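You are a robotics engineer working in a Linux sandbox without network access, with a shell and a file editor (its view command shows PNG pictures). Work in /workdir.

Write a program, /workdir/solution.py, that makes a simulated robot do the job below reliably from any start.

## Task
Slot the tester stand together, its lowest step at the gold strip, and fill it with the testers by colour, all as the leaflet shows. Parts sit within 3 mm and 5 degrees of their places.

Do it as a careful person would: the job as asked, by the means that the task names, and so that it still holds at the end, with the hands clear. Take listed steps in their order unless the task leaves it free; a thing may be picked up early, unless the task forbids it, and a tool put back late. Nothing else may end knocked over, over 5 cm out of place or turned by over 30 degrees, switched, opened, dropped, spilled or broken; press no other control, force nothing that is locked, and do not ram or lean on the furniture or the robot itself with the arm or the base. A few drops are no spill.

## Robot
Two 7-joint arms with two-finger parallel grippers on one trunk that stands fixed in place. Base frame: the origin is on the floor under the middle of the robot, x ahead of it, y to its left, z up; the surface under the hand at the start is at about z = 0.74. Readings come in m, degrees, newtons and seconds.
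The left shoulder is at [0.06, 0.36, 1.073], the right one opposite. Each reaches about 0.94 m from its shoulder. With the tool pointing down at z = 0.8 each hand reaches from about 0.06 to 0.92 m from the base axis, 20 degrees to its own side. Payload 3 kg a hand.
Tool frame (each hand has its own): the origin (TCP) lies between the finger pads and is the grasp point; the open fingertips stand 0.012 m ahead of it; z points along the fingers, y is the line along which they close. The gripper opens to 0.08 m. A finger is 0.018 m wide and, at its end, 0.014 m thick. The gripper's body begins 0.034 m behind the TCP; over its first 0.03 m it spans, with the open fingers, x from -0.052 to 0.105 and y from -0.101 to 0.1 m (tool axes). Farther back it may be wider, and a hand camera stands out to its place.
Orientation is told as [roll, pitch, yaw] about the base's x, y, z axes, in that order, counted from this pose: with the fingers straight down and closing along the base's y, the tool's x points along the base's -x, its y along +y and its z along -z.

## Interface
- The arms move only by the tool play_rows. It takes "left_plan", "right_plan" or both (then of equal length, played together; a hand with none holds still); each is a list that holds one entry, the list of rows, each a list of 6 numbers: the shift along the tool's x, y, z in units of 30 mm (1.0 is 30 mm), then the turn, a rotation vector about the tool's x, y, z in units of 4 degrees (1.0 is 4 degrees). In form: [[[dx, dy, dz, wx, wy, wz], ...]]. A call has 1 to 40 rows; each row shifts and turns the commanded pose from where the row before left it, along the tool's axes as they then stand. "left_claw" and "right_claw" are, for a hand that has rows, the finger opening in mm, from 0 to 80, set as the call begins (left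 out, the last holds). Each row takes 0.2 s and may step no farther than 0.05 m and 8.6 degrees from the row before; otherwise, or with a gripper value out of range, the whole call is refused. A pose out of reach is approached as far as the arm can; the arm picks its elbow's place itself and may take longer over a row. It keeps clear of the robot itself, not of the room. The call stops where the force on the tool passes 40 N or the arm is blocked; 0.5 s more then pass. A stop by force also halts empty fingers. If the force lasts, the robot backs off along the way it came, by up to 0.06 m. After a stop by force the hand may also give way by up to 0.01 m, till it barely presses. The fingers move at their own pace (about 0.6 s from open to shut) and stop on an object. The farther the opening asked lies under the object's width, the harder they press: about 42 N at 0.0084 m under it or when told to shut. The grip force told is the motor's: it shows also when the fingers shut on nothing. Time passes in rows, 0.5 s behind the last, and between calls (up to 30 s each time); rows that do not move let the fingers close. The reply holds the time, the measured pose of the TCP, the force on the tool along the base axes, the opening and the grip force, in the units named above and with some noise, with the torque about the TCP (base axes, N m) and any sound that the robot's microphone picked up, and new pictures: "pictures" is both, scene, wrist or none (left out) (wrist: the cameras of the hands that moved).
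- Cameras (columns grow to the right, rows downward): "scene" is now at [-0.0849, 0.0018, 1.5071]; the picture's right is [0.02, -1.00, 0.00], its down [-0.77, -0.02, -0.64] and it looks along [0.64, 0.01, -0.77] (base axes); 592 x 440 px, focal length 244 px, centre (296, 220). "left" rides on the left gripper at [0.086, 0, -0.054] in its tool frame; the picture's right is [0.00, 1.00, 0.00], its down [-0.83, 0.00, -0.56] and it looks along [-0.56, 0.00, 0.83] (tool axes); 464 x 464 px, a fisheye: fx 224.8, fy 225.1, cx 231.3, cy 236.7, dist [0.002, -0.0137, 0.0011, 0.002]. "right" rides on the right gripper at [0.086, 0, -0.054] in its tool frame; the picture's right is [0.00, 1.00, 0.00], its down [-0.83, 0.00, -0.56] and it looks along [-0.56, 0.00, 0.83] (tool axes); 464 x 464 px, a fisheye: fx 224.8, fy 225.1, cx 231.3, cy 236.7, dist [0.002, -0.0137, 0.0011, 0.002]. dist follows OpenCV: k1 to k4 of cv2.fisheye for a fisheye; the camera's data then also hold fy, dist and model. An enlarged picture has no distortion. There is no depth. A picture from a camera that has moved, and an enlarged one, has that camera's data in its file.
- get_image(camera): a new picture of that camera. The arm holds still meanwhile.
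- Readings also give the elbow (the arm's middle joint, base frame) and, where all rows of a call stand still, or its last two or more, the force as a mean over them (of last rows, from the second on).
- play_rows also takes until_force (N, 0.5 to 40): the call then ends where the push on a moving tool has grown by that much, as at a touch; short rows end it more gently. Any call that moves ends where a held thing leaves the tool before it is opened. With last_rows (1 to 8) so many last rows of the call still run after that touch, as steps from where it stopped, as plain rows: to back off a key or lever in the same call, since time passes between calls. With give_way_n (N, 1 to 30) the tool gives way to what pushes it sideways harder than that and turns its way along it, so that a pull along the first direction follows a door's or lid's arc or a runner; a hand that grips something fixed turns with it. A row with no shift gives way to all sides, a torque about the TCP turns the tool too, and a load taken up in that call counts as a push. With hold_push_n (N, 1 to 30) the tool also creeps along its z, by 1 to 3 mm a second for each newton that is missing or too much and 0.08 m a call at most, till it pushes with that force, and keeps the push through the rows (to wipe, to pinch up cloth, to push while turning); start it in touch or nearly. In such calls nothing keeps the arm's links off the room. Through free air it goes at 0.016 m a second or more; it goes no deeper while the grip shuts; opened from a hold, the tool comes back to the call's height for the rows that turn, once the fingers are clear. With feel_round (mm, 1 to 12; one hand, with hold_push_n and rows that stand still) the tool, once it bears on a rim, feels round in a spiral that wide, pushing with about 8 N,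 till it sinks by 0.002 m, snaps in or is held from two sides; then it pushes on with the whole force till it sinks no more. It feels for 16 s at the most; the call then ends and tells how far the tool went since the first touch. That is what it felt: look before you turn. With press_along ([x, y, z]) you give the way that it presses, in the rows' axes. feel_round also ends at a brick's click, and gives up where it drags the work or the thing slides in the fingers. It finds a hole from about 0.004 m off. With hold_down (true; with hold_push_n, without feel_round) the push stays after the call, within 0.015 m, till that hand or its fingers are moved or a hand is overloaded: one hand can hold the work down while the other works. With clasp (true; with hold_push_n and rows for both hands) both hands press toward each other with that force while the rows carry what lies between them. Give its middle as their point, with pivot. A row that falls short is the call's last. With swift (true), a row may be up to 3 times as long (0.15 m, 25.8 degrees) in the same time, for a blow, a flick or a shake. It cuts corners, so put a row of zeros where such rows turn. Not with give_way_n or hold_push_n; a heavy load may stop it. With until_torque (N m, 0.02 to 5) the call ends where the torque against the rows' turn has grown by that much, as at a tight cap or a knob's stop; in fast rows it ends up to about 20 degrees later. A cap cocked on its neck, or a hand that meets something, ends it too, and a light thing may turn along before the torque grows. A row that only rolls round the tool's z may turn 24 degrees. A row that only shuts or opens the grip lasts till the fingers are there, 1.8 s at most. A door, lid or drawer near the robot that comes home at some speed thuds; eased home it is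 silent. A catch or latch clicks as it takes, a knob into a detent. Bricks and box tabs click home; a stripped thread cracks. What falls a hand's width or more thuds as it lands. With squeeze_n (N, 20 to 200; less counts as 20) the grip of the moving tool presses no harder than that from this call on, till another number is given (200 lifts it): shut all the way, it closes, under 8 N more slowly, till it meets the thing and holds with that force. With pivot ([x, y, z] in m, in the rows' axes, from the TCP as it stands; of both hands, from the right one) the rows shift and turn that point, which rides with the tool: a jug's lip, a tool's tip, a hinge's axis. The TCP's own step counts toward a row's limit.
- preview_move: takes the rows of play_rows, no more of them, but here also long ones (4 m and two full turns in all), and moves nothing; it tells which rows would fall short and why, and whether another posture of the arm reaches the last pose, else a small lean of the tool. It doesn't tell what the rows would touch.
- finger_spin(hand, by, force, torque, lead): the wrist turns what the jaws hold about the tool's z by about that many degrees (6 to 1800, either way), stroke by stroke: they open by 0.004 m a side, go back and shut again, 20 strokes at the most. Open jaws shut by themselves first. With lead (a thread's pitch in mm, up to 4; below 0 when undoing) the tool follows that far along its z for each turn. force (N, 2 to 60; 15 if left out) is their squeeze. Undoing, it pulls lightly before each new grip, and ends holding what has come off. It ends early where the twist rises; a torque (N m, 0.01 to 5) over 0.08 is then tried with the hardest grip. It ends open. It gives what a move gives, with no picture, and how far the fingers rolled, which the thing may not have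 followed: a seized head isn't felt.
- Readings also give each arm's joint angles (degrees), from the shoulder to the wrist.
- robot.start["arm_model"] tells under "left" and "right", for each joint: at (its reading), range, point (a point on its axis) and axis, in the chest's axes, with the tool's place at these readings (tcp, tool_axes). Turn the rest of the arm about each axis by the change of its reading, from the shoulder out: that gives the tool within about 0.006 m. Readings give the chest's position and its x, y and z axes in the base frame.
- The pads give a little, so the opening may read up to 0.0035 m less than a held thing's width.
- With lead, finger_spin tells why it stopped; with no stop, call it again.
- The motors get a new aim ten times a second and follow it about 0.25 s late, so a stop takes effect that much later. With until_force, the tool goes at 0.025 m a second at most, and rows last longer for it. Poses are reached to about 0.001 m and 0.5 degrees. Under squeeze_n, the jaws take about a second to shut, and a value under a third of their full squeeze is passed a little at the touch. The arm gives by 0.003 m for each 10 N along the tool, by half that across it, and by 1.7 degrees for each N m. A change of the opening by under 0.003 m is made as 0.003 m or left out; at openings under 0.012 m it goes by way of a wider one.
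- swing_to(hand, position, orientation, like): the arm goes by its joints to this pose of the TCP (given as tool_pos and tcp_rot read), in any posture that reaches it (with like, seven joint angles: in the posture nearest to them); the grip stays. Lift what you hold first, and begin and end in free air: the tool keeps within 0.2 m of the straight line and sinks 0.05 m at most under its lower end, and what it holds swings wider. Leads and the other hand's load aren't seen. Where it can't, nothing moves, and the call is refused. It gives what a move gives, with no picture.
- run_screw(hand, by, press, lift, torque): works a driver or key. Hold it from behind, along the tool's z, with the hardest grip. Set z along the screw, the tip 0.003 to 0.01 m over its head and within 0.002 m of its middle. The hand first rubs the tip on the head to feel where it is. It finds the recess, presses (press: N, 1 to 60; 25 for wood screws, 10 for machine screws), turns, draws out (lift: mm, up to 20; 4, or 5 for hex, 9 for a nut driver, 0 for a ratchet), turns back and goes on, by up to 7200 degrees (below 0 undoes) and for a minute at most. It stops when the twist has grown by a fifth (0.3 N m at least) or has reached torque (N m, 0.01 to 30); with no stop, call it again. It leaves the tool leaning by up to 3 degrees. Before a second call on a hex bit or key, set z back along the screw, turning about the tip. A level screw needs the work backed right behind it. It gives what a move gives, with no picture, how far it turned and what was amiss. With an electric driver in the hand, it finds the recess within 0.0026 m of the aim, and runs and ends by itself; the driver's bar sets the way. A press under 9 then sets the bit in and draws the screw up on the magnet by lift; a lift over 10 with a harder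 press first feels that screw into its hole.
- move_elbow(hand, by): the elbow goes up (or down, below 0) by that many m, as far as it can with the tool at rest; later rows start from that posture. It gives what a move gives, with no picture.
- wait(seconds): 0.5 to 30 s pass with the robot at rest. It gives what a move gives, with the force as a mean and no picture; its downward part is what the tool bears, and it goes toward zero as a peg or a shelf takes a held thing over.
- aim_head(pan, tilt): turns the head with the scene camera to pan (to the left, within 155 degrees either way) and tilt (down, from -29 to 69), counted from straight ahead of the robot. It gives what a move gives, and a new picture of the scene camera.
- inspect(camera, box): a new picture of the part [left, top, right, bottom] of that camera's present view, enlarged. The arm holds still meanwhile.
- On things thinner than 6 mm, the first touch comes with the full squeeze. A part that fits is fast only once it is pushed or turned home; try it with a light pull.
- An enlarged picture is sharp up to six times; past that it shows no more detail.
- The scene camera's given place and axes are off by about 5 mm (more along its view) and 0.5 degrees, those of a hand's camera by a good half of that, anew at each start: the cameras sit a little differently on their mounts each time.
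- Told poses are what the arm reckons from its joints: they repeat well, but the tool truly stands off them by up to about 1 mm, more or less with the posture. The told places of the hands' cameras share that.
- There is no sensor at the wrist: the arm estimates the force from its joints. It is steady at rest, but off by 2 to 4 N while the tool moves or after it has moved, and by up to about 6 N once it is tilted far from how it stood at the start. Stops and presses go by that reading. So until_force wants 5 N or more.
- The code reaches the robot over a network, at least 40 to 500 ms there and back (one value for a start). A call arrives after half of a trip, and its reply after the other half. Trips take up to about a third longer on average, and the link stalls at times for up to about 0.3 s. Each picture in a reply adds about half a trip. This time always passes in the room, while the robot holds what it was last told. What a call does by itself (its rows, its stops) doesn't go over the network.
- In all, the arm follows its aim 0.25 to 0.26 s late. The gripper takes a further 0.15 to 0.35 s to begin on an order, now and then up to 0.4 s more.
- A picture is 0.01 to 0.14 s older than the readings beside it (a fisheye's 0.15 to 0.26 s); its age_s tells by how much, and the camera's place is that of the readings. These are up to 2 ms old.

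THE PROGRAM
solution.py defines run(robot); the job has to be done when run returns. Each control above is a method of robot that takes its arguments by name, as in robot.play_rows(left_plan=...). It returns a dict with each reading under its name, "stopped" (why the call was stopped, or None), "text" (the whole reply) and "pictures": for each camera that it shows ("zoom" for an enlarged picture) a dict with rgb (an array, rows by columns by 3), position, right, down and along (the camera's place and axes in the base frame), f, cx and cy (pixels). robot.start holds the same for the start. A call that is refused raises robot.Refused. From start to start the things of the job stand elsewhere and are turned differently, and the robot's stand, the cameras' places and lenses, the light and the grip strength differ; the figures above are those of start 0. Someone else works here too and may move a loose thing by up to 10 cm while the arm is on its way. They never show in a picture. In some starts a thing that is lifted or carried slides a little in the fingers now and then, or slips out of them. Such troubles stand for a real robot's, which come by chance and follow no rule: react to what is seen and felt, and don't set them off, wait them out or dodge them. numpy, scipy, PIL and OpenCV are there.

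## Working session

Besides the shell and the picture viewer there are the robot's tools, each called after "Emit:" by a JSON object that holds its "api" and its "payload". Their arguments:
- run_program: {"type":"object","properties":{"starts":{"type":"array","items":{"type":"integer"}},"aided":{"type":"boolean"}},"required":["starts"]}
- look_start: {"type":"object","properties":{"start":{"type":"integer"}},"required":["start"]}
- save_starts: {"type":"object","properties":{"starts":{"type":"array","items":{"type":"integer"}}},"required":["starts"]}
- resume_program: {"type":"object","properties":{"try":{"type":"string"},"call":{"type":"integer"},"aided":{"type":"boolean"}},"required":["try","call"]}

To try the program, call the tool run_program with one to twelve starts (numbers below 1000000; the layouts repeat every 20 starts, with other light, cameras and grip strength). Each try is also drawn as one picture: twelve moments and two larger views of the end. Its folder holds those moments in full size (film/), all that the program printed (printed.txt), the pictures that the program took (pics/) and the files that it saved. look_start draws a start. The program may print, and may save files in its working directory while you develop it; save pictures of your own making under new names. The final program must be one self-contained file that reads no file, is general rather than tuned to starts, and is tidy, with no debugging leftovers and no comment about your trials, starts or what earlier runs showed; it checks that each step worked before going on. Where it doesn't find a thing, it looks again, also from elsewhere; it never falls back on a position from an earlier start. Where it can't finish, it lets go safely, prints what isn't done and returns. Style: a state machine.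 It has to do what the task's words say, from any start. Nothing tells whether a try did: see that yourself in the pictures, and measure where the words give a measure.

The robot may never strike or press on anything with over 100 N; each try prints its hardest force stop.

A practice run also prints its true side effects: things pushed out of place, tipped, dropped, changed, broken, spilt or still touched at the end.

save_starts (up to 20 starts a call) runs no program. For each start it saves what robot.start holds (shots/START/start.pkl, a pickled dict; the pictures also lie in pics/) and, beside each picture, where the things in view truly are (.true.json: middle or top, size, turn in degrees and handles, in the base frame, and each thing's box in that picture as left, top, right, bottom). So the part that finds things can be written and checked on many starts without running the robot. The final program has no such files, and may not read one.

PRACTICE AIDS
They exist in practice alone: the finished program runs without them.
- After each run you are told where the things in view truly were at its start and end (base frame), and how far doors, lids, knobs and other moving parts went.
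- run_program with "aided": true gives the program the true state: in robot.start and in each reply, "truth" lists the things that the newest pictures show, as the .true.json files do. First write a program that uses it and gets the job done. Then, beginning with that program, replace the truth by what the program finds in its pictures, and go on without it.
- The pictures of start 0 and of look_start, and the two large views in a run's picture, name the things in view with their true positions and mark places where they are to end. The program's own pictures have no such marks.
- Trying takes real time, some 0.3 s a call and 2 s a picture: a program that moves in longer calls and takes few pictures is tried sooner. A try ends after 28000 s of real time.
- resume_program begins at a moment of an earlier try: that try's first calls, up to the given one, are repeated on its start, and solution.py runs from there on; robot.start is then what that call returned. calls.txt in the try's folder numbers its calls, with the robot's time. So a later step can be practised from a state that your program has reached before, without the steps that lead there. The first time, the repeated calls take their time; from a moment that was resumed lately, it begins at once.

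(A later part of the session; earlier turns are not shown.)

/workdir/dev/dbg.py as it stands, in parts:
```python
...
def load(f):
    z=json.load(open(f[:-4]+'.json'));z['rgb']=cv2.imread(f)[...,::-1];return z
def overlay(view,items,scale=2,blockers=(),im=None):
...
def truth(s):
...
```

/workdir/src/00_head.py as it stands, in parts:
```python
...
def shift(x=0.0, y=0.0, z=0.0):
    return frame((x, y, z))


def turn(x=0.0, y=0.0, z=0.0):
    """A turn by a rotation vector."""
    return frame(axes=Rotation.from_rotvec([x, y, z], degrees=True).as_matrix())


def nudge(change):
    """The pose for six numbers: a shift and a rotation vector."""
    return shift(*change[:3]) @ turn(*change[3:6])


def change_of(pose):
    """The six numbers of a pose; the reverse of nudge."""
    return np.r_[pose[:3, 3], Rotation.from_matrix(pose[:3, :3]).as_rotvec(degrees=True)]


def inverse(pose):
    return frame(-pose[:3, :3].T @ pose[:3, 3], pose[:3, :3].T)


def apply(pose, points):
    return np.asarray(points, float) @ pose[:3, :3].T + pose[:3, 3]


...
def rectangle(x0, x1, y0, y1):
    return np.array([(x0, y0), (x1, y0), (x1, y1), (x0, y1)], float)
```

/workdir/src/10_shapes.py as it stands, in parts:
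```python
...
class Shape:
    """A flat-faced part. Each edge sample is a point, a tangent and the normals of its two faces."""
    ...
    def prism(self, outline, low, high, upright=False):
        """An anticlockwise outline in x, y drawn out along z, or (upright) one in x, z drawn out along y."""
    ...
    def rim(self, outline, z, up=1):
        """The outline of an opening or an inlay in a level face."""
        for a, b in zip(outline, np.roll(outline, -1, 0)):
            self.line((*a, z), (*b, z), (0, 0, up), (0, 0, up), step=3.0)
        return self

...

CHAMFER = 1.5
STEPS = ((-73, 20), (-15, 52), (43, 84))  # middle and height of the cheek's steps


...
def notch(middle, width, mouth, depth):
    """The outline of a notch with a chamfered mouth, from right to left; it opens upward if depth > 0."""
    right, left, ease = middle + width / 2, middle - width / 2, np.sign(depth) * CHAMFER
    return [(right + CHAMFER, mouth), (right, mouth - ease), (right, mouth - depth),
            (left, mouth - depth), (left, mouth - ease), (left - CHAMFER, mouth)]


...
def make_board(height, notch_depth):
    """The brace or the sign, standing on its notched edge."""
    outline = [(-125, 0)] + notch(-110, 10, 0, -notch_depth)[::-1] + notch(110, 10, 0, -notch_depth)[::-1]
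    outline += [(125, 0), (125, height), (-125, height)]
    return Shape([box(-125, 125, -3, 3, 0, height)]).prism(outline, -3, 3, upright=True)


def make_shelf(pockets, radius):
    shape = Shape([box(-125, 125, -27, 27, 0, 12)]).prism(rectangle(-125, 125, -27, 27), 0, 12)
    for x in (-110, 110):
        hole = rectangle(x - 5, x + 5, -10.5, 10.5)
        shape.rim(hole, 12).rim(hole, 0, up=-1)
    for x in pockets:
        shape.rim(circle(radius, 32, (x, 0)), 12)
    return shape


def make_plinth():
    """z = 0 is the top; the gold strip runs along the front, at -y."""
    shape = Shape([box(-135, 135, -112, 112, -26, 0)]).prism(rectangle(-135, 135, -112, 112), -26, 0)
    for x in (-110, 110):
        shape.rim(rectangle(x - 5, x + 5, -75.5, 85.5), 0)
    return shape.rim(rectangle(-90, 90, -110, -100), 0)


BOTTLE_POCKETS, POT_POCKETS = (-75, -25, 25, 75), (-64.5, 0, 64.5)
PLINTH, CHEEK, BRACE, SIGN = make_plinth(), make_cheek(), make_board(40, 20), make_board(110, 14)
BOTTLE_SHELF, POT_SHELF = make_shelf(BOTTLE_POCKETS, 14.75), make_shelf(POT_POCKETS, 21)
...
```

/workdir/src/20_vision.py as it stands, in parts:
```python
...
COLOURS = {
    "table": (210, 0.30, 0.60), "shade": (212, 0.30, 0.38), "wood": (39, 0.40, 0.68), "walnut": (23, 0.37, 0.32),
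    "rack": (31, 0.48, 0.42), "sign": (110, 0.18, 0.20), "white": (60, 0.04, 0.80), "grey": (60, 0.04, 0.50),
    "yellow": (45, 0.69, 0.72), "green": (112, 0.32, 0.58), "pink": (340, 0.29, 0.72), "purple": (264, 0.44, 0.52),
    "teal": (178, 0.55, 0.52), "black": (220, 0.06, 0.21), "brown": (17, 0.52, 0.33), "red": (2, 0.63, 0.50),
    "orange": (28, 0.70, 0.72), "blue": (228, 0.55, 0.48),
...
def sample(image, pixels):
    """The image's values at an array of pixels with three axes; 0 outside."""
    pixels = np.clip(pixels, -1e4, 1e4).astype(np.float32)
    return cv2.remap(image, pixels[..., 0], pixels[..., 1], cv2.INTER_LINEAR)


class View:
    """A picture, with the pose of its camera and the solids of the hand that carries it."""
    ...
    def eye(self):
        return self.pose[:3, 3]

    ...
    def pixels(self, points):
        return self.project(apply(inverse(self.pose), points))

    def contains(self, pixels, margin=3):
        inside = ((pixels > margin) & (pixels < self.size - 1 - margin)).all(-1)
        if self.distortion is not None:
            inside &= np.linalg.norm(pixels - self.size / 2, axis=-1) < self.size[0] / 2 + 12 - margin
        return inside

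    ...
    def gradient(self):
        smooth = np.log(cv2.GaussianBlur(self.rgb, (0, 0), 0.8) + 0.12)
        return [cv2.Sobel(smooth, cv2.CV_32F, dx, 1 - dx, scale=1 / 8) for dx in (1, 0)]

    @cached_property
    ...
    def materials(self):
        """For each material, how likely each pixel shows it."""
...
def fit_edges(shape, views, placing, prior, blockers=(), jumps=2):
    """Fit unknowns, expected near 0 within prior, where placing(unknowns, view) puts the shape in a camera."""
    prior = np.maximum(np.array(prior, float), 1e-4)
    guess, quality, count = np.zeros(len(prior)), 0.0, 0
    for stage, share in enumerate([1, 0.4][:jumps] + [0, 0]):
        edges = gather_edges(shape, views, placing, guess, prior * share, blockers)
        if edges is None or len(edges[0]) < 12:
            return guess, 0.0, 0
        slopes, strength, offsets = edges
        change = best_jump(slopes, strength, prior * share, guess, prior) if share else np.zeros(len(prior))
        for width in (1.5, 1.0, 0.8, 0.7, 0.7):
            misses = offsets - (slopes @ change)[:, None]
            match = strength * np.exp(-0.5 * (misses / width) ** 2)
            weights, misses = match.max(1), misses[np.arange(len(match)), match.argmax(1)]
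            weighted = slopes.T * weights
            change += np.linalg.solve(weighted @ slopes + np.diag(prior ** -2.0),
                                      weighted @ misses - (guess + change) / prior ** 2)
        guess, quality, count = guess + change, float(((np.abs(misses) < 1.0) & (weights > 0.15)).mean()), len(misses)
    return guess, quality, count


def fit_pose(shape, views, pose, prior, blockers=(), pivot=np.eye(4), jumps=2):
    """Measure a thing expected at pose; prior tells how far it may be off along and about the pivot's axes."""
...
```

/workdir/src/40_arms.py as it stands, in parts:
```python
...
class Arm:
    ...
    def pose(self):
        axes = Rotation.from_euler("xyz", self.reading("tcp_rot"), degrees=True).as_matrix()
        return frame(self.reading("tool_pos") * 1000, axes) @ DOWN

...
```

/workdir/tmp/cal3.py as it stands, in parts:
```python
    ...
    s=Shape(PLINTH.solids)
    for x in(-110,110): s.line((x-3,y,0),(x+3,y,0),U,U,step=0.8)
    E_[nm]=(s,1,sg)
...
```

View /workdir/tmp/a.png

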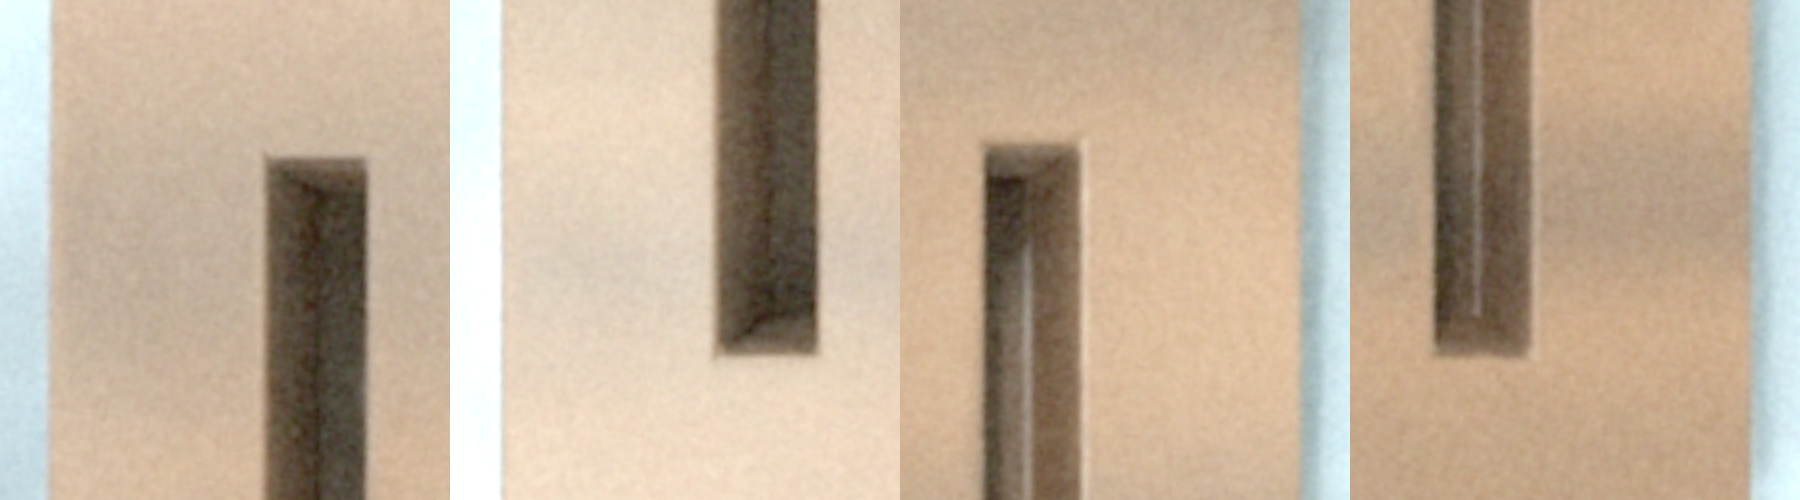

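```bash
cd /workdir; cat > tmp/m.py <<'E'
import sys; sys.path.insert(0,'dev')
from dbg import *
T=truth(0)
def LV(ks): return [View(load(f'runs/006_start0/pics/{k:03d}_zoom.png')) for k in ks]
def edge(V,P,a,b,span=3.5):
    a,b=np.array(a,float),np.array(b,float)
    return a,b
def scan(V,P,centre,normal,along,half=3,span=3.5):
    res=[]
    for v in V:
        t=np.arange(-span,span,0.05); s=np.linspace(-half,half,25)
        G=np.array(centre,float)+t[:,None,None]*np.array(normal)+s[None,:,None]*np.array(along)
        px=v.pixels(apply(P,G))
        if not v.contains(px).all(): continue
        pr=sample(cv2.GaussianBlur(v.rgb,(0,0),0.8),px).mean(1)
        g=np.linalg.norm(np.gradient(pr,axis=0),axis=1); g=np.convolve(g,np.ones(7)/7,'same')
        res.append(round(float(np.dot(centre,normal)+t[g.argmax()]),1))
    return res
X,Y,Z=np.eye(3)
for name,ks,pk,r in(('bshelf',(3,4,5,6),BOTTLE_POCKETS,14.75),('pshelf',(9,10,11,12),POT_POCKETS,21)):
    V=LV(ks); O=Shape(BOTTLE_SHELF.solids).prism(rectangle(-125,125,-27,27),0,12); P=T[name]
    f=fit_pose(O,V,P,(5,5,4,.1,.3,1)); print(name,change_of(inverse(P)@f.pose).round(2),f.quality,'eye',apply(inverse(f.pose),V[0].eye).round()); P=f.pose
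    print(' outer',[scan(V,P,(x,0,12),X,Y) for x in(-125,125)],[scan(V,P,(x,y,12),Y,X) for y in(-27,27) for x in(-100,0,100)])
    print(' holes',[scan(V,P,(x,0,12),X,Y,span=2.5) for x in(-113.5,-103.5,103.5,113.5)],[scan(V,P,(x,y,12),Y,X,2,2) for x in(-108.5,108.5) for y in(-10.5,10.5)])
    for p in pk: print(' pocket',p,[scan(V,P,(p*.99+s*r,0,12),X,Y,1,2) for s in(-1,1)],[scan(V,P,(p*.99,s*r,12),Y,X,1,2) for s in(-1,1)])
E
python3 tmp/m.py; python3 - <<'E'
import pickle
S=pickle.load(open('/workdir/runs/006_start0/tiles.pkl','rb')); print({k:(len(v) if isinstance(v,list) else v) for k,v in S.items()})
E
```

```text
bshelf [-1.99 -2.8  -1.23 -0.01  0.08  0.14] 0.815 eye [  0.   4. 234.]
 outer [[-125.0], [125.0]] [[-26.8], [-27.0, -27.1], [-26.9], [27.5], [27.1, 26.8], [27.0]]
 holes [[-113.2], [-102.9], [103.2], [113.2]] [[-10.2], [10.9], [-10.5], [10.6]]
 pocket -75 [[-89.7], [-59.8, -59.8]] [[-14.4, -15.0], [15.4, 14.8]]
 pocket -25 [[-39.3], [-9.7, -9.6]] [[-14.9], [14.9]]
 pocket 25 [[10.9, 10.8], [40.3]] [[-14.9], [14.8]]
 pocket 75 [[60.7, 60.8], [90.1]] [[-14.7, -14.8], [14.9, 14.8]]
pshelf [-1.95 -2.89 -0.76 -0.01  0.42  0.02] 0.9242424242424242 eye [  0.   1. 232.]
 outer [[-125.1], [125.0]] [[-27.0], [-27.0, -26.7], [-27.0], [26.9], [26.7, 27.1], [26.8]]
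 holes [[-113.5], [-103.1], [103.1], [113.2]] [[-10.6], [10.7], [-10.7], [10.6]]
 pocket -64.5 [[-85.2], [-42.7]] [[-21.0, -20.8], [20.9, 21.0]]
 pocket 0 [[-20.5], [21.0]] [[-21.0, -20.6], [20.8, 21.1]]
 pocket 64.5 [[43.4], [85.1]] [[-20.9, -20.8], [20.9, 20.9]]
{'shelf': 4, 'pshelf': 4, 'plinth': 6, 'cheek': 5, 'sign': 3}
```

```bash
cd /workdir; cat > tmp/m2.py <<'E'
exec(open('tmp/m.py').read().split("for name,ks")[0])
from scipy.optimize import least_squares
def init(V,pts):
    best=None
    for k in range(30):
        r=np.random.default_rng(k); x0=np.r_[V[0].eye+200*V[0].pose[:3,2],r.normal(size=3)*90]
        f=lambda x:np.concatenate([V[i].pixels(apply(nudge(x),p))-np.array(u)*V[i].size[0]/300 for i,p,u in pts])
        s=least_squares(f,x0)
        if best is None or s.cost<best.cost: best=s
    print('init cost',best.cost); return nudge(best.x)
V=LV((31,32,33,34,35))
P=init(V,[(0,(-102,0,0),(53,87)),(0,(-102,0,20),(53,146)),(2,(102,0,0),(226,92)),(4,(72,0,134.5),(137,267)),(0,(-44,0,52),(223,239))])
f=fit_pose(CHEEK,V,P,(3,6,3,1,1,1)); P=f.pose; e=apply(inverse(P),V[0].eye); print(f.quality,'eye',e.round())
y=4.5*np.sign(e[1])
def sx(u,z,h=2): return scan(V,P,(u,y,z),X,Z,h,2)
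def sz(u,z,h=2): return scan(V,P,(u,y,z),Z,X,h,2)
print('ends',sx(-102,10),sx(102,10),sx(102,100),'tenon',sx(-80,-6),sx(80,-6),'bottom',sz(-60,-14),sz(60,-14),'shoulder',sz(-90,0),sz(90,0))
for m,h in STEPS: print('step',sz(m-20,h),sz(m+15,h,1) if h!=52 else '','tab',sx(m-10,h+5),sx(m+10,h+5),sz(m,h+12),'riser',sx(m+29,h+20))
print('notch',sx(1.5,42),sx(8.5,42),sz(5,32,1),'post top',sz(77,134.5,1))
ims=[overlay(v,[(CHEEK,P,(0,255,0))],1) for v in V[:4]]
V=LV((57,58,59))
P=init(V,[(0,(-125,0,0),(80,65)),(0,(-125,0,110),(78,262)),(2,(125,0,0),(214,68)),(2,(125,0,110),(212,265))])
O=Shape(SIGN.solids).prism(rectangle(-125,125,0,110),-3,3,upright=True)
f=fit_pose(O,V,P,(3,6,3,1,1,1)); P=f.pose; e=apply(inverse(P),V[0].eye); print(f.quality,'eye',e.round()); y=3*np.sign(e[1])
print('sign',sx(-125,30),sx(125,30),sz(-50,0),sz(50,110),'notch',[sx(u,7) for u in(-113.3,-103.1,103.1,113.3)],sz(-108,14,1),sz(108,14,1))
cv2.imwrite('tmp/a.png',np.hstack(ims))
E
python3 tmp/m2.py
```

```text
init cost 3.725033699850878
0.6435643564356436 eye [ -0. 303.  64.]
ends [-102.0] [102.2] [101.7] tenon [-80.1] [80.1] bottom [-13.9] [-14.0] shoulder [0.1] [0.0]
step [19.6] [21.2] tab [-83.0] [-61.6] [31.4] riser [-44.2]
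step [52.0, 51.6, 51.7]  tab [-25.2, -25.0, -25.0] [-5.1, -5.1] [63.6, 63.6] riser [13.6]
step [83.9] [84.1] tab [32.0, 31.9] [52.6] [95.8, 95.9] riser [72.4]
notch [1.6, 1.5] [8.0, 7.9] [32.2] post top [135.0]
init cost 6.302030548242395
0.6518218623481782 eye [  4. 301.  57.]
sign [-125.3] [125.2] [0.0, 0.4] [110.1, 109.6] notch [[-111.5], [-103.4], [103.5], [111.7]] [13.7] [13.8]
```

```bash
cd /workdir; python3 - <<'E'
import re
s=open('src/10_shapes.py').read()
s=s.replace("CHAMFER = 1.5\n","CHAMFER = 1.5\nCHEEK_X = 108.3  # how far each cheek stands from the stand's middle\n")
s=s.replace("notch(-110, 10, 0, -notch_depth)[::-1] + notch(110, 10, 0, -notch_depth)[::-1]","notch(-CHEEK_X, 10, 0, -notch_depth)[::-1] + notch(CHEEK_X, 10, 0, -notch_depth)[::-1]")
s=s.replace("for x in (-110, 110):","for x in (-CHEEK_X, CHEEK_X):")
s=s.replace("(-64.5, 0, 64.5)","(-64.1, 0, 64.1)").replace("14.75","14.85").replace("134.5","135")
open('src/10_shapes.py','w').write(s)
E
python3 tmp/cal2.py; sed -i 's/(115,/(113.3,/g;s/(105,/(103.3,/g;s/(-115,/(-113.3,/g;s/(-105,/(-103.3,/g;s/(-110,110)/(-108.3,108.3)/' tmp/cal3.py; python3 tmp/cal3.py
```

```text
None z [-1.2 -0.8 -0.5 -1.3 -1.5 -1.4 -2.8 -1.1] xy rms 0.78 q 0.91 res 0.15 |c| 3.7
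1.0 z [-1.3 -0.7  0.1 -1.1 -1.6 -1.9 -2.8 -0.6] xy rms 0.76 q 0.92 res 0.13 |c| 3.6
1.5 z [-1.3 -0.7  0.2 -1.1 -1.7 -2.  -2.6 -0.5] xy rms 0.75 q 0.92 res 0.13 |c| 3.6
2.2 z [-1.2 -0.7  0.2 -1.  -1.8 -1.9 -2.6 -0.4] xy rms 0.74 q 0.91 res 0.12 |c| 3.6
[[ 81  73  62]
 [ 79  71  60]
 [ 76  68  61]
 [ 79  74  71]
 [ 69  70  74]
 [ 50  58  70]
 [ 45  63  83]
 [ 50  85 111]
 [ 78 136 164]
 [ 66 138 169]
 [ 57 135 170]
 [ 56 134 168]
 [ 60 133 168]
 [ 60 133 170]
 [ 60 135 169]
 [ 60 131 165]]
[103 104 104 108 105  97  69  42  26  11   7  11  16  12  13  15  55 107
 107 103 106]
40 left [ 1.73  1.68 -1.15  0.22  0.23  0.07] [ 0.3  0.8 -0.1 -0.   0.  -0.4] 0.9186761229314421
40 right [ 0.44 -1.8  -1.1  -0.25  0.31 -0.23] [-0.  -0.4  0.4 -0.  -0.  -0.1] 0.9254449254449254
43 left [ 2.06 -0.57 -1.09 -0.05  0.13 -0.23] [-1.8  0.4  0.2 -0.   0.   0.5] 0.8929734760353653
43 right [ 0.27  0.58 -6.26  0.02  0.32 -0.11] [-0.1 -0.4  0.2 -0.   0.   0.5] 0.9394495412844037
46 left [-0.48  1.9  -2.02 -0.29 -0.21 -0.09] [ 0.3  1.1 -0.7  0.   0.  -0.4] 0.8463203463203464
46 right [-0.31  0.19  5.58 -0.21 -0.04  0.21] [ 1.3 -0.5 -0.3 -0.  -0.  -0.2] 0.9205741626794258
49 left [ 4.35  0.64  2.24 -0.01 -0.28 -0.09] [ 0.2 -0.5 -0.1  0.   0.   0.1] 0.8331914893617022
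49 right [ 1.97  0.82  1.09  0.05  0.16 -0.15] [-1.3  0.1 -0.4 -0.  -0.   0.2] 0.9041394335511983
x+ 30 med -0.05 sd 0.42
x- 28 med -0.07 sd 0.38
y+ 31 med 0.02 sd 0.50
y- 31 med -1.43 sd 0.60
s+o 31 med -0.52 sd 0.26
s+i 31 med 0.85 sd 0.43
s-o 29 med -0.70 sd 0.48
s-i 29 med 0.53 sd 0.38
g- 32 med 0.31 sd 0.60
g+ 32 med 0.06 sd 0.20
se+ 23 med -0.27 sd 0.24
se- 24 med -0.24 sd 0.37
```

```bash
cd /workdir; python3 - <<'E'
s=open('src/20_vision.py').read()
s=s.replace('''        smooth = np.log(cv2.GaussianBlur(self.rgb, (0, 0), 0.8) + 0.12)
        return [cv2.Sobel(smooth, cv2.CV_32F, dx, 1 - dx, scale=1 / 8) for dx in (1, 0)]
''','''        """The change of each colour along x and y, as a share of the brightness round about."""
        smooth, level = (cv2.GaussianBlur(self.rgb, (0, 0), blur) for blur in (0.8, 6))
        return [cv2.Sobel(smooth, cv2.CV_32F, dx, 1 - dx, scale=1 / 8) / (level + 0.12) for dx in (1, 0)]
''')
s=s.replace("< self.size[0] / 2 + 12 - margin","< self.size[0] / 2 + 4 - margin").replace("np.linalg.norm(pixels - self.size / 2, axis=-1)","np.linalg.norm(pixels - self.centre, axis=-1)")
open('src/20_vision.py','w').write(s)
s=open('src/10_shapes.py').read()
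s=s.replace('''    return shape.rim(rectangle(-90, 90, -110, -100), 0)
''','''    shape.rim(rectangle(-90, 90, -110, -100), 0)
    x, y, z = shape.samples[:, 0].T
    shape.samples = shape.samples[(y > -111) | (abs(x) > 94) | (z < -1)]  # the strip outshines the edge beside it
    return shape
''')
open('src/10_shapes.py','w').write(s)
E
python3 tmp/cal3.py; python3 - <<'E'
import pickle,numpy as np,cv2
for s in (40,43,46,49):
  S=pickle.load(open(f'/workdir/runs/010_start{s}/survey.pkl','rb'))
  for h in('left','right'):
    p=S[h][0][0]; m=np.max([cv2.GaussianBlur(v[0]['rgb'],(0,0),1).max(2) for v in S[h]],0)>22
    ys,xs=np.nonzero(m); r=np.hypot(xs-p['cx'],ys-p['cy']); r2=np.hypot(xs-231.5,ys-231.5); print(s,h,p['f'],p['cx'],p['cy'],np.percentile(r,99.9).round(),np.percentile(r2,99.9).round())
E
```

```text
40 left [ 1.88  1.51 -0.94  0.25  0.2   0.06] [ 0.3  0.8 -0.2 -0.   0.  -0.4] 0.9905013192612138
40 right [ 0.49 -1.8  -1.07 -0.23  0.31 -0.23] [-0.  -0.4  0.4 -0.  -0.  -0.1] 0.9854916711445459
43 left [ 1.56 -0.48 -0.96  0.02  0.25 -0.23] [-1.7  0.3  0.2 -0.   0.   0.6] 0.9539025667888947
43 right [ 0.52  0.76 -6.22  0.05  0.26 -0.1 ] [-0.1 -0.3  0.4 -0.   0.   0.5] 0.9865841073271414
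46 left [-0.54  1.79 -1.59 -0.25 -0.2  -0.08] [ 0.4  1.1 -0.9  0.   0.  -0.4] 0.9349951124144672
46 right [-0.23  0.51  5.24 -0.2  -0.11  0.31] [ 1.4 -0.6  0.3 -0.  -0.  -0.3] 0.9703663793103449
49 left [ 4.37  0.63  2.43  0.02 -0.28 -0.11] [ 0.4 -0.5 -0.1  0.   0.   0.1] 0.9292161520190024
49 right [ 1.84  0.79  1.34  0.07  0.19 -0.17] [-1.1 -0.  -0.3 -0.  -0.   0.3] 0.9280155642023347
x+ 30 med -0.07 sd 0.58
x- 26 med 0.04 sd 0.30
y+ 31 med 0.08 sd 0.52
y- 29 med -1.75 sd 0.75
s+o 31 med -0.33 sd 0.18
s+i 31 med 0.40 sd 0.28
s-o 27 med -0.44 sd 0.33
s-i 28 med 0.27 sd 0.30
g- 32 med -0.10 sd 0.48
g+ 32 med 0.15 sd 0.21
se+ 20 med -0.03 sd 0.24
se- 23 med -0.08 sd 0.43
40 left 224.8 231.3 236.7 250.0 254.0
40 right 224.8 231.3 236.7 250.0 253.0
43 left 224.8 231.3 236.7 251.0 254.0
43 right 224.8 231.3 236.7 250.0 254.0
46 left 224.8 231.3 236.7 251.0 254.0
46 right 224.8 231.3 236.7 250.0 254.0
49 left 224.8 231.3 236.7 250.0 254.0
49 right 224.8 231.3 236.7 250.0 254.0
```

```bash
cd /workdir; python3 - <<'E'
s=open('src/20_vision.py').read()
s=s.replace("self.size[0] / 2 + 4 - margin","self.size[0] / 2 + 14 - margin")
s=s.replace("            weighted = slopes.T * weights\n","            weighted = slopes.T * weights * min(1, 400 / len(weights))  # samples along an edge err alike\n")
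open('src/20_vision.py','w').write(s)
E
cat > tmp/leaf.py <<'E'
import sys; sys.path.insert(0,'dev')
from dbg import *
ims=[]
for s in (40,43,46,49):
    S=pickle.load(open(f'runs/010_start{s}/survey.pkl','rb'))
    V=[View(t) for t in S['tiles']]
    print([(v.size,v.focal) for v in V])
    row=[]
    for v in V:
        names=list(COLOURS); M=np.stack([v.materials[n] for n in names],-1)
        pal=np.array([cv2.cvtColor(np.float32([[COLOURS[n]]]),cv2.COLOR_HSV2BGR)[0,0] for n in names])
        row+=[cv2.resize((v.rgb[...,::-1]*255).astype(np.uint8),(480,360)),cv2.resize((np.clip(M@pal,0,1)*255).astype(np.uint8),(480,360))]
    ims.append(np.hstack(row))
cv2.imwrite('tmp/a.png',np.vstack(ims))
E
python3 tmp/leaf.py
```

```text
[(array([592, 440]), array([615.6, 615.6])), (array([592, 440]), array([615.6, 615.6]))]
[(array([592, 440]), array([617.3, 617.3])), (array([592, 440]), array([617.3, 617.3]))]
[(array([592, 440]), array([617.6, 617.6])), (array([592, 440]), array([617.6, 617.6]))]
[(array([592, 440]), array([615.4, 615.4])), (array([592, 440]), array([618.7, 618.7]))]
```

View /workdir/tmp/a.png

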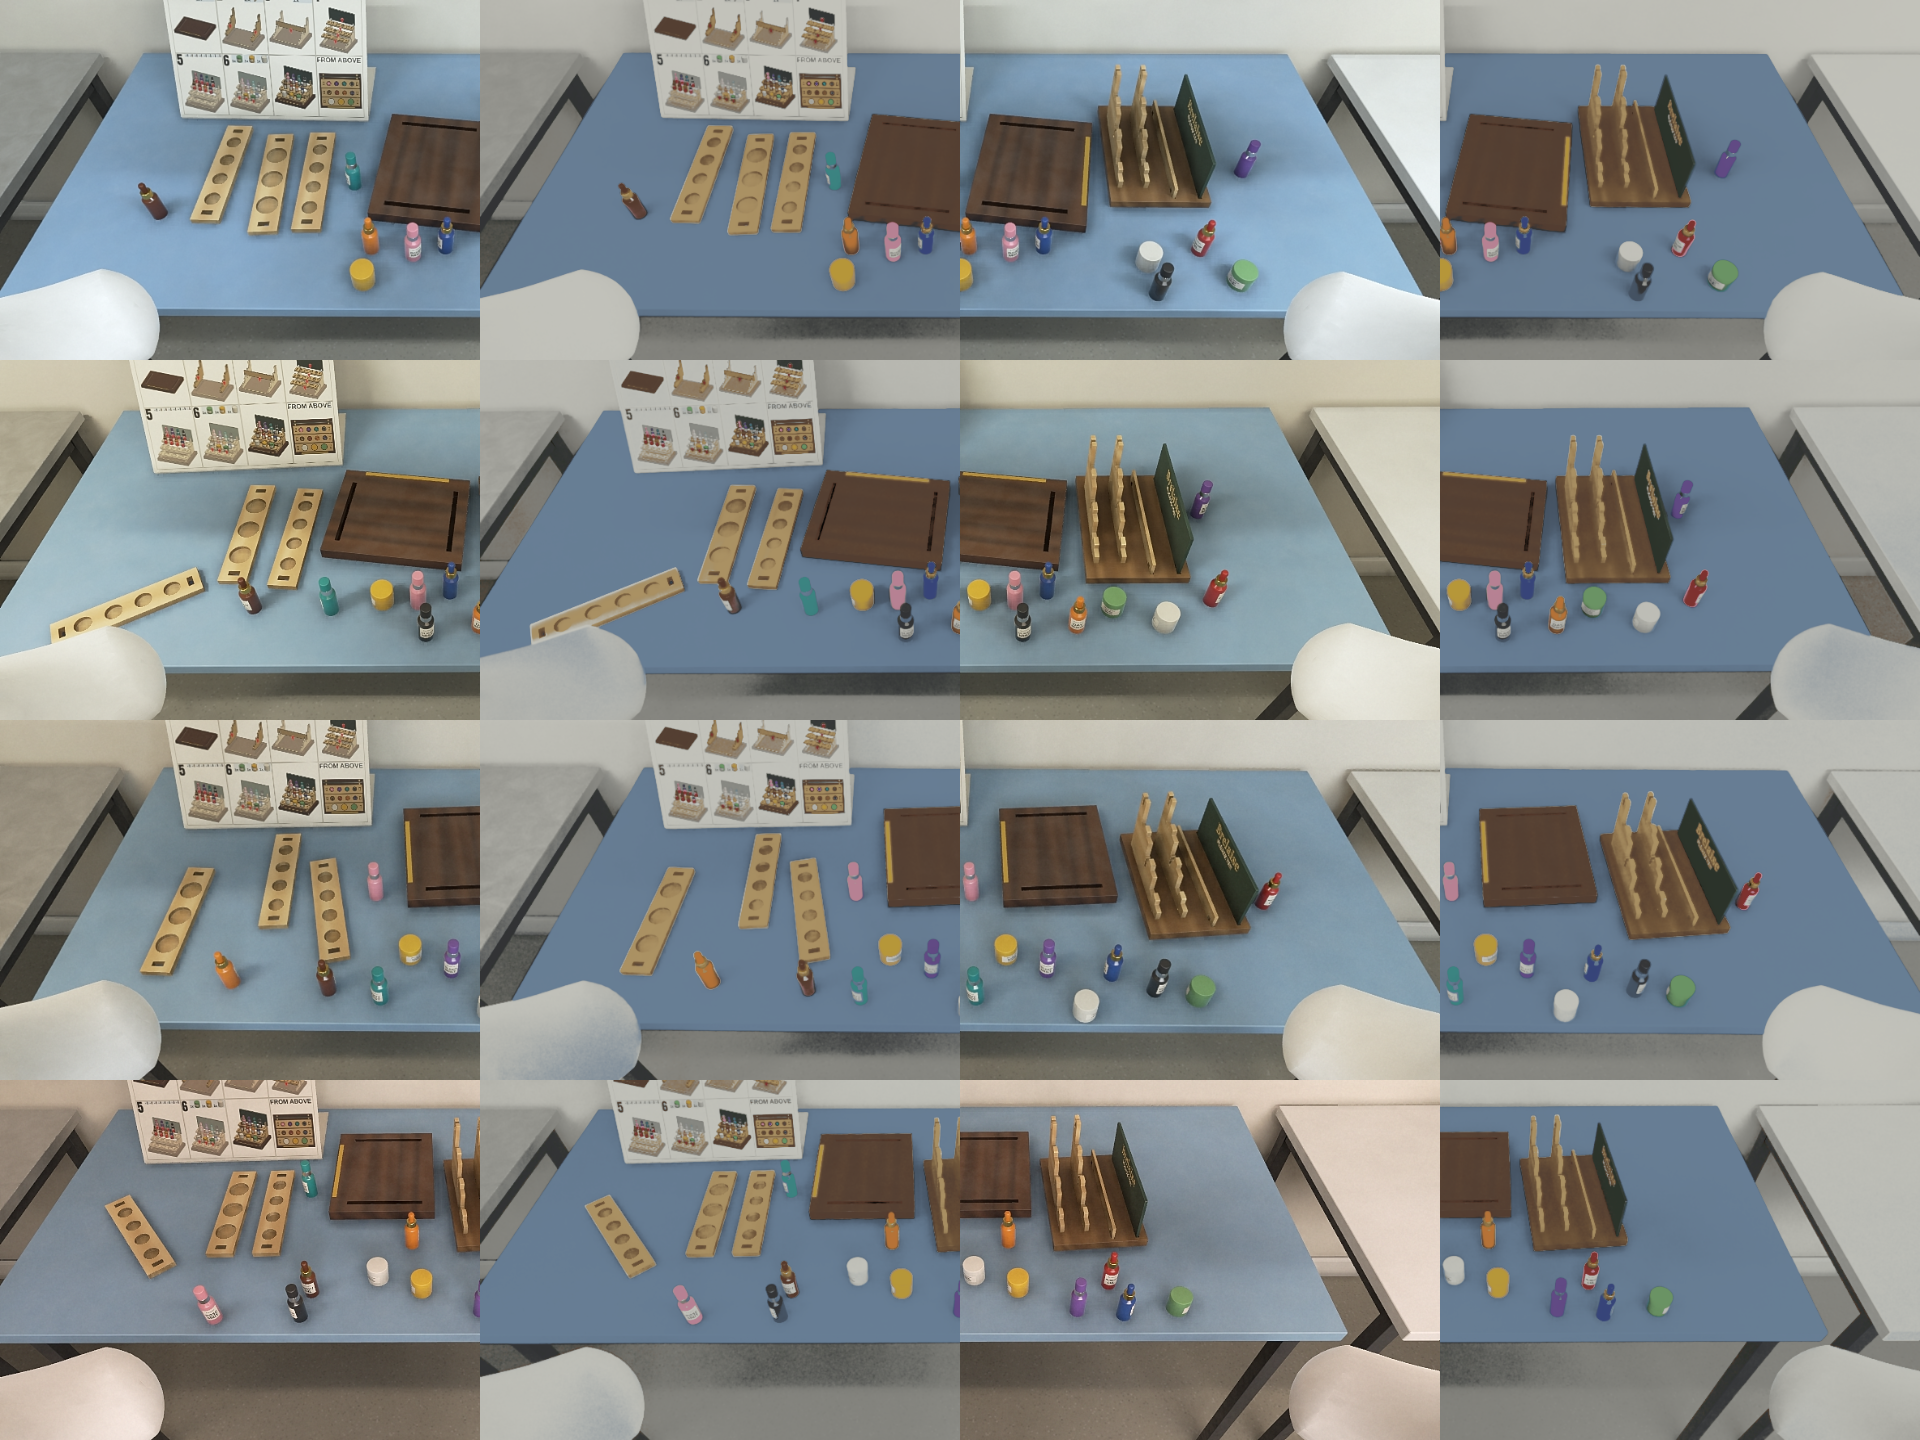

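```bash
cd /workdir; python3 - <<'E'
import pickle,cv2,numpy as np
ims=[]
for s in (40,46,49):
    S=pickle.load(open(f'runs/010_start{s}/survey.pkl','rb'))
    im=cv2.resize(S['scene']['rgb'][60:230,140:300,::-1],None,fx=4,fy=4,interpolation=cv2.INTER_CUBIC); ims.append(im)
cv2.imwrite('tmp/a.png',np.hstack(ims))
E
```

```text
(no output)
```

View /workdir/tmp/a.png

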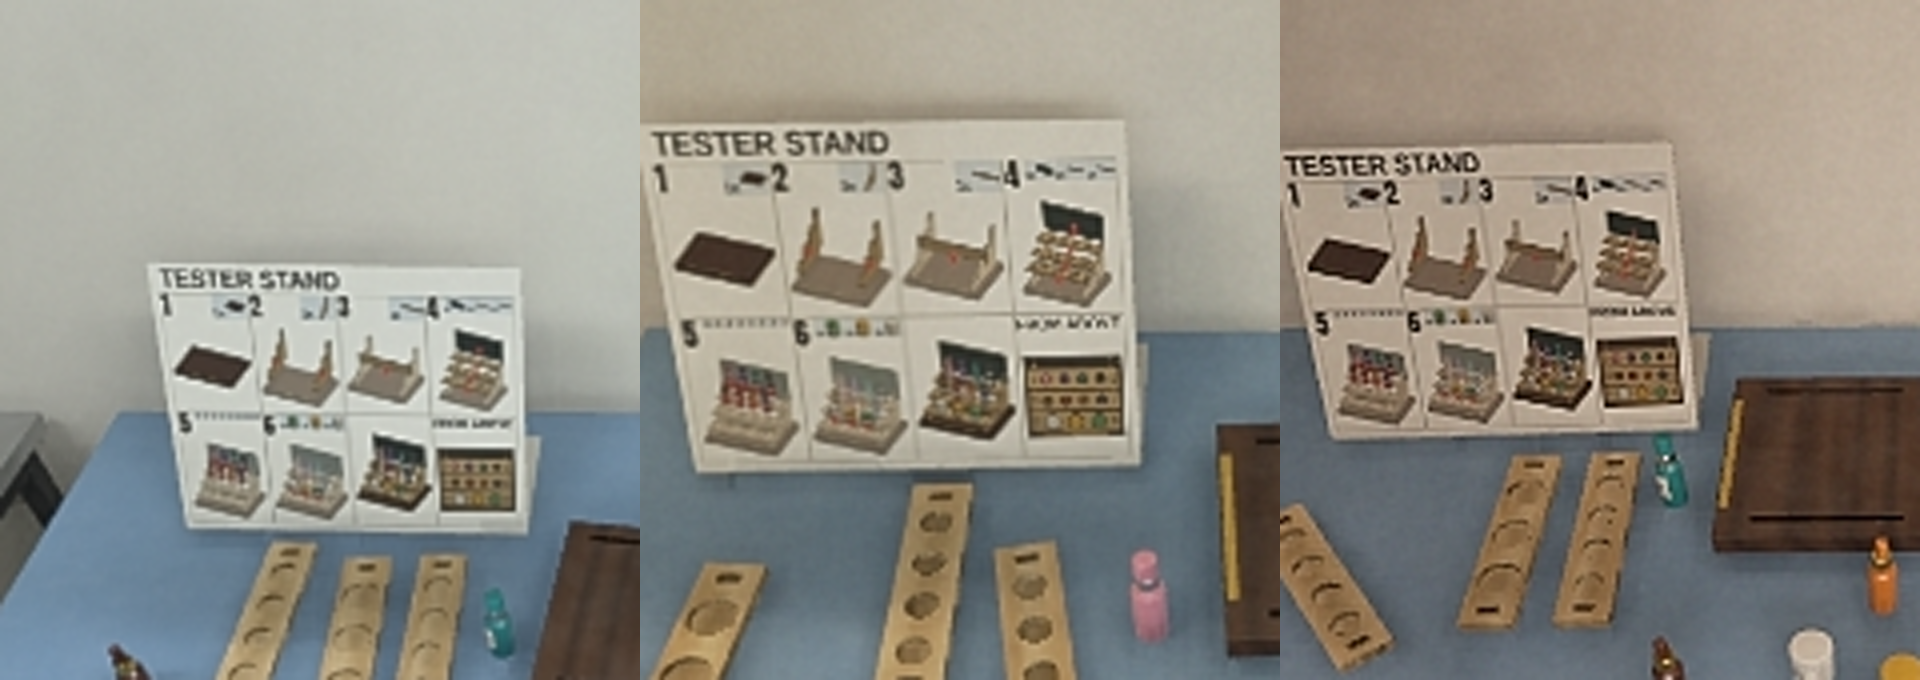

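```bash
cd /workdir; cat > tmp/leaf.py <<'E'
import sys; sys.path.insert(0,'dev')
from dbg import *
from scipy.optimize import least_squares
C={40:[(186,530),(528,533),(520,268),(148,264),(540,436)],46:[(57,472),(501,466),(484,120),None,(508,343)],49:[(53,438),(418,430),(391,142),None,(430,335)]}
for s,c in C.items():
    v=View(pickle.load(open(f'runs/010_start{s}/survey.pkl','rb'))['scene'])
    def f(x):
        P=shift(x[0],x[1],740)@turn(z=x[2]); pts=[(0,x[3],0),(0,-x[3],0),(x[4],-x[3],x[5]),(x[4],x[3],x[5]),(x[6],-x[3],0)]
        return np.concatenate([v.pixels(apply(P,p))-((np.array(u)+.5)/4-.5+(140,60)) for p,u in zip(pts,c) if u])
    r=least_squares(f,[750,300,0,200,100,300,150]); print(s,r.x.round(1),r.cost)
E
python3 tmp/leaf.py
```

```text
40 [738.  332.9  -0.8 211.  159.4 257.8 193.5] 0.05336571388666617
46 [777.  331.3   1.3 211.9 153.2 264.  195.2] 0.03159661324978985
49 [873.4 457.1   2.3 211.2 147.3 266.9 192.6] 0.05053237748997976
```

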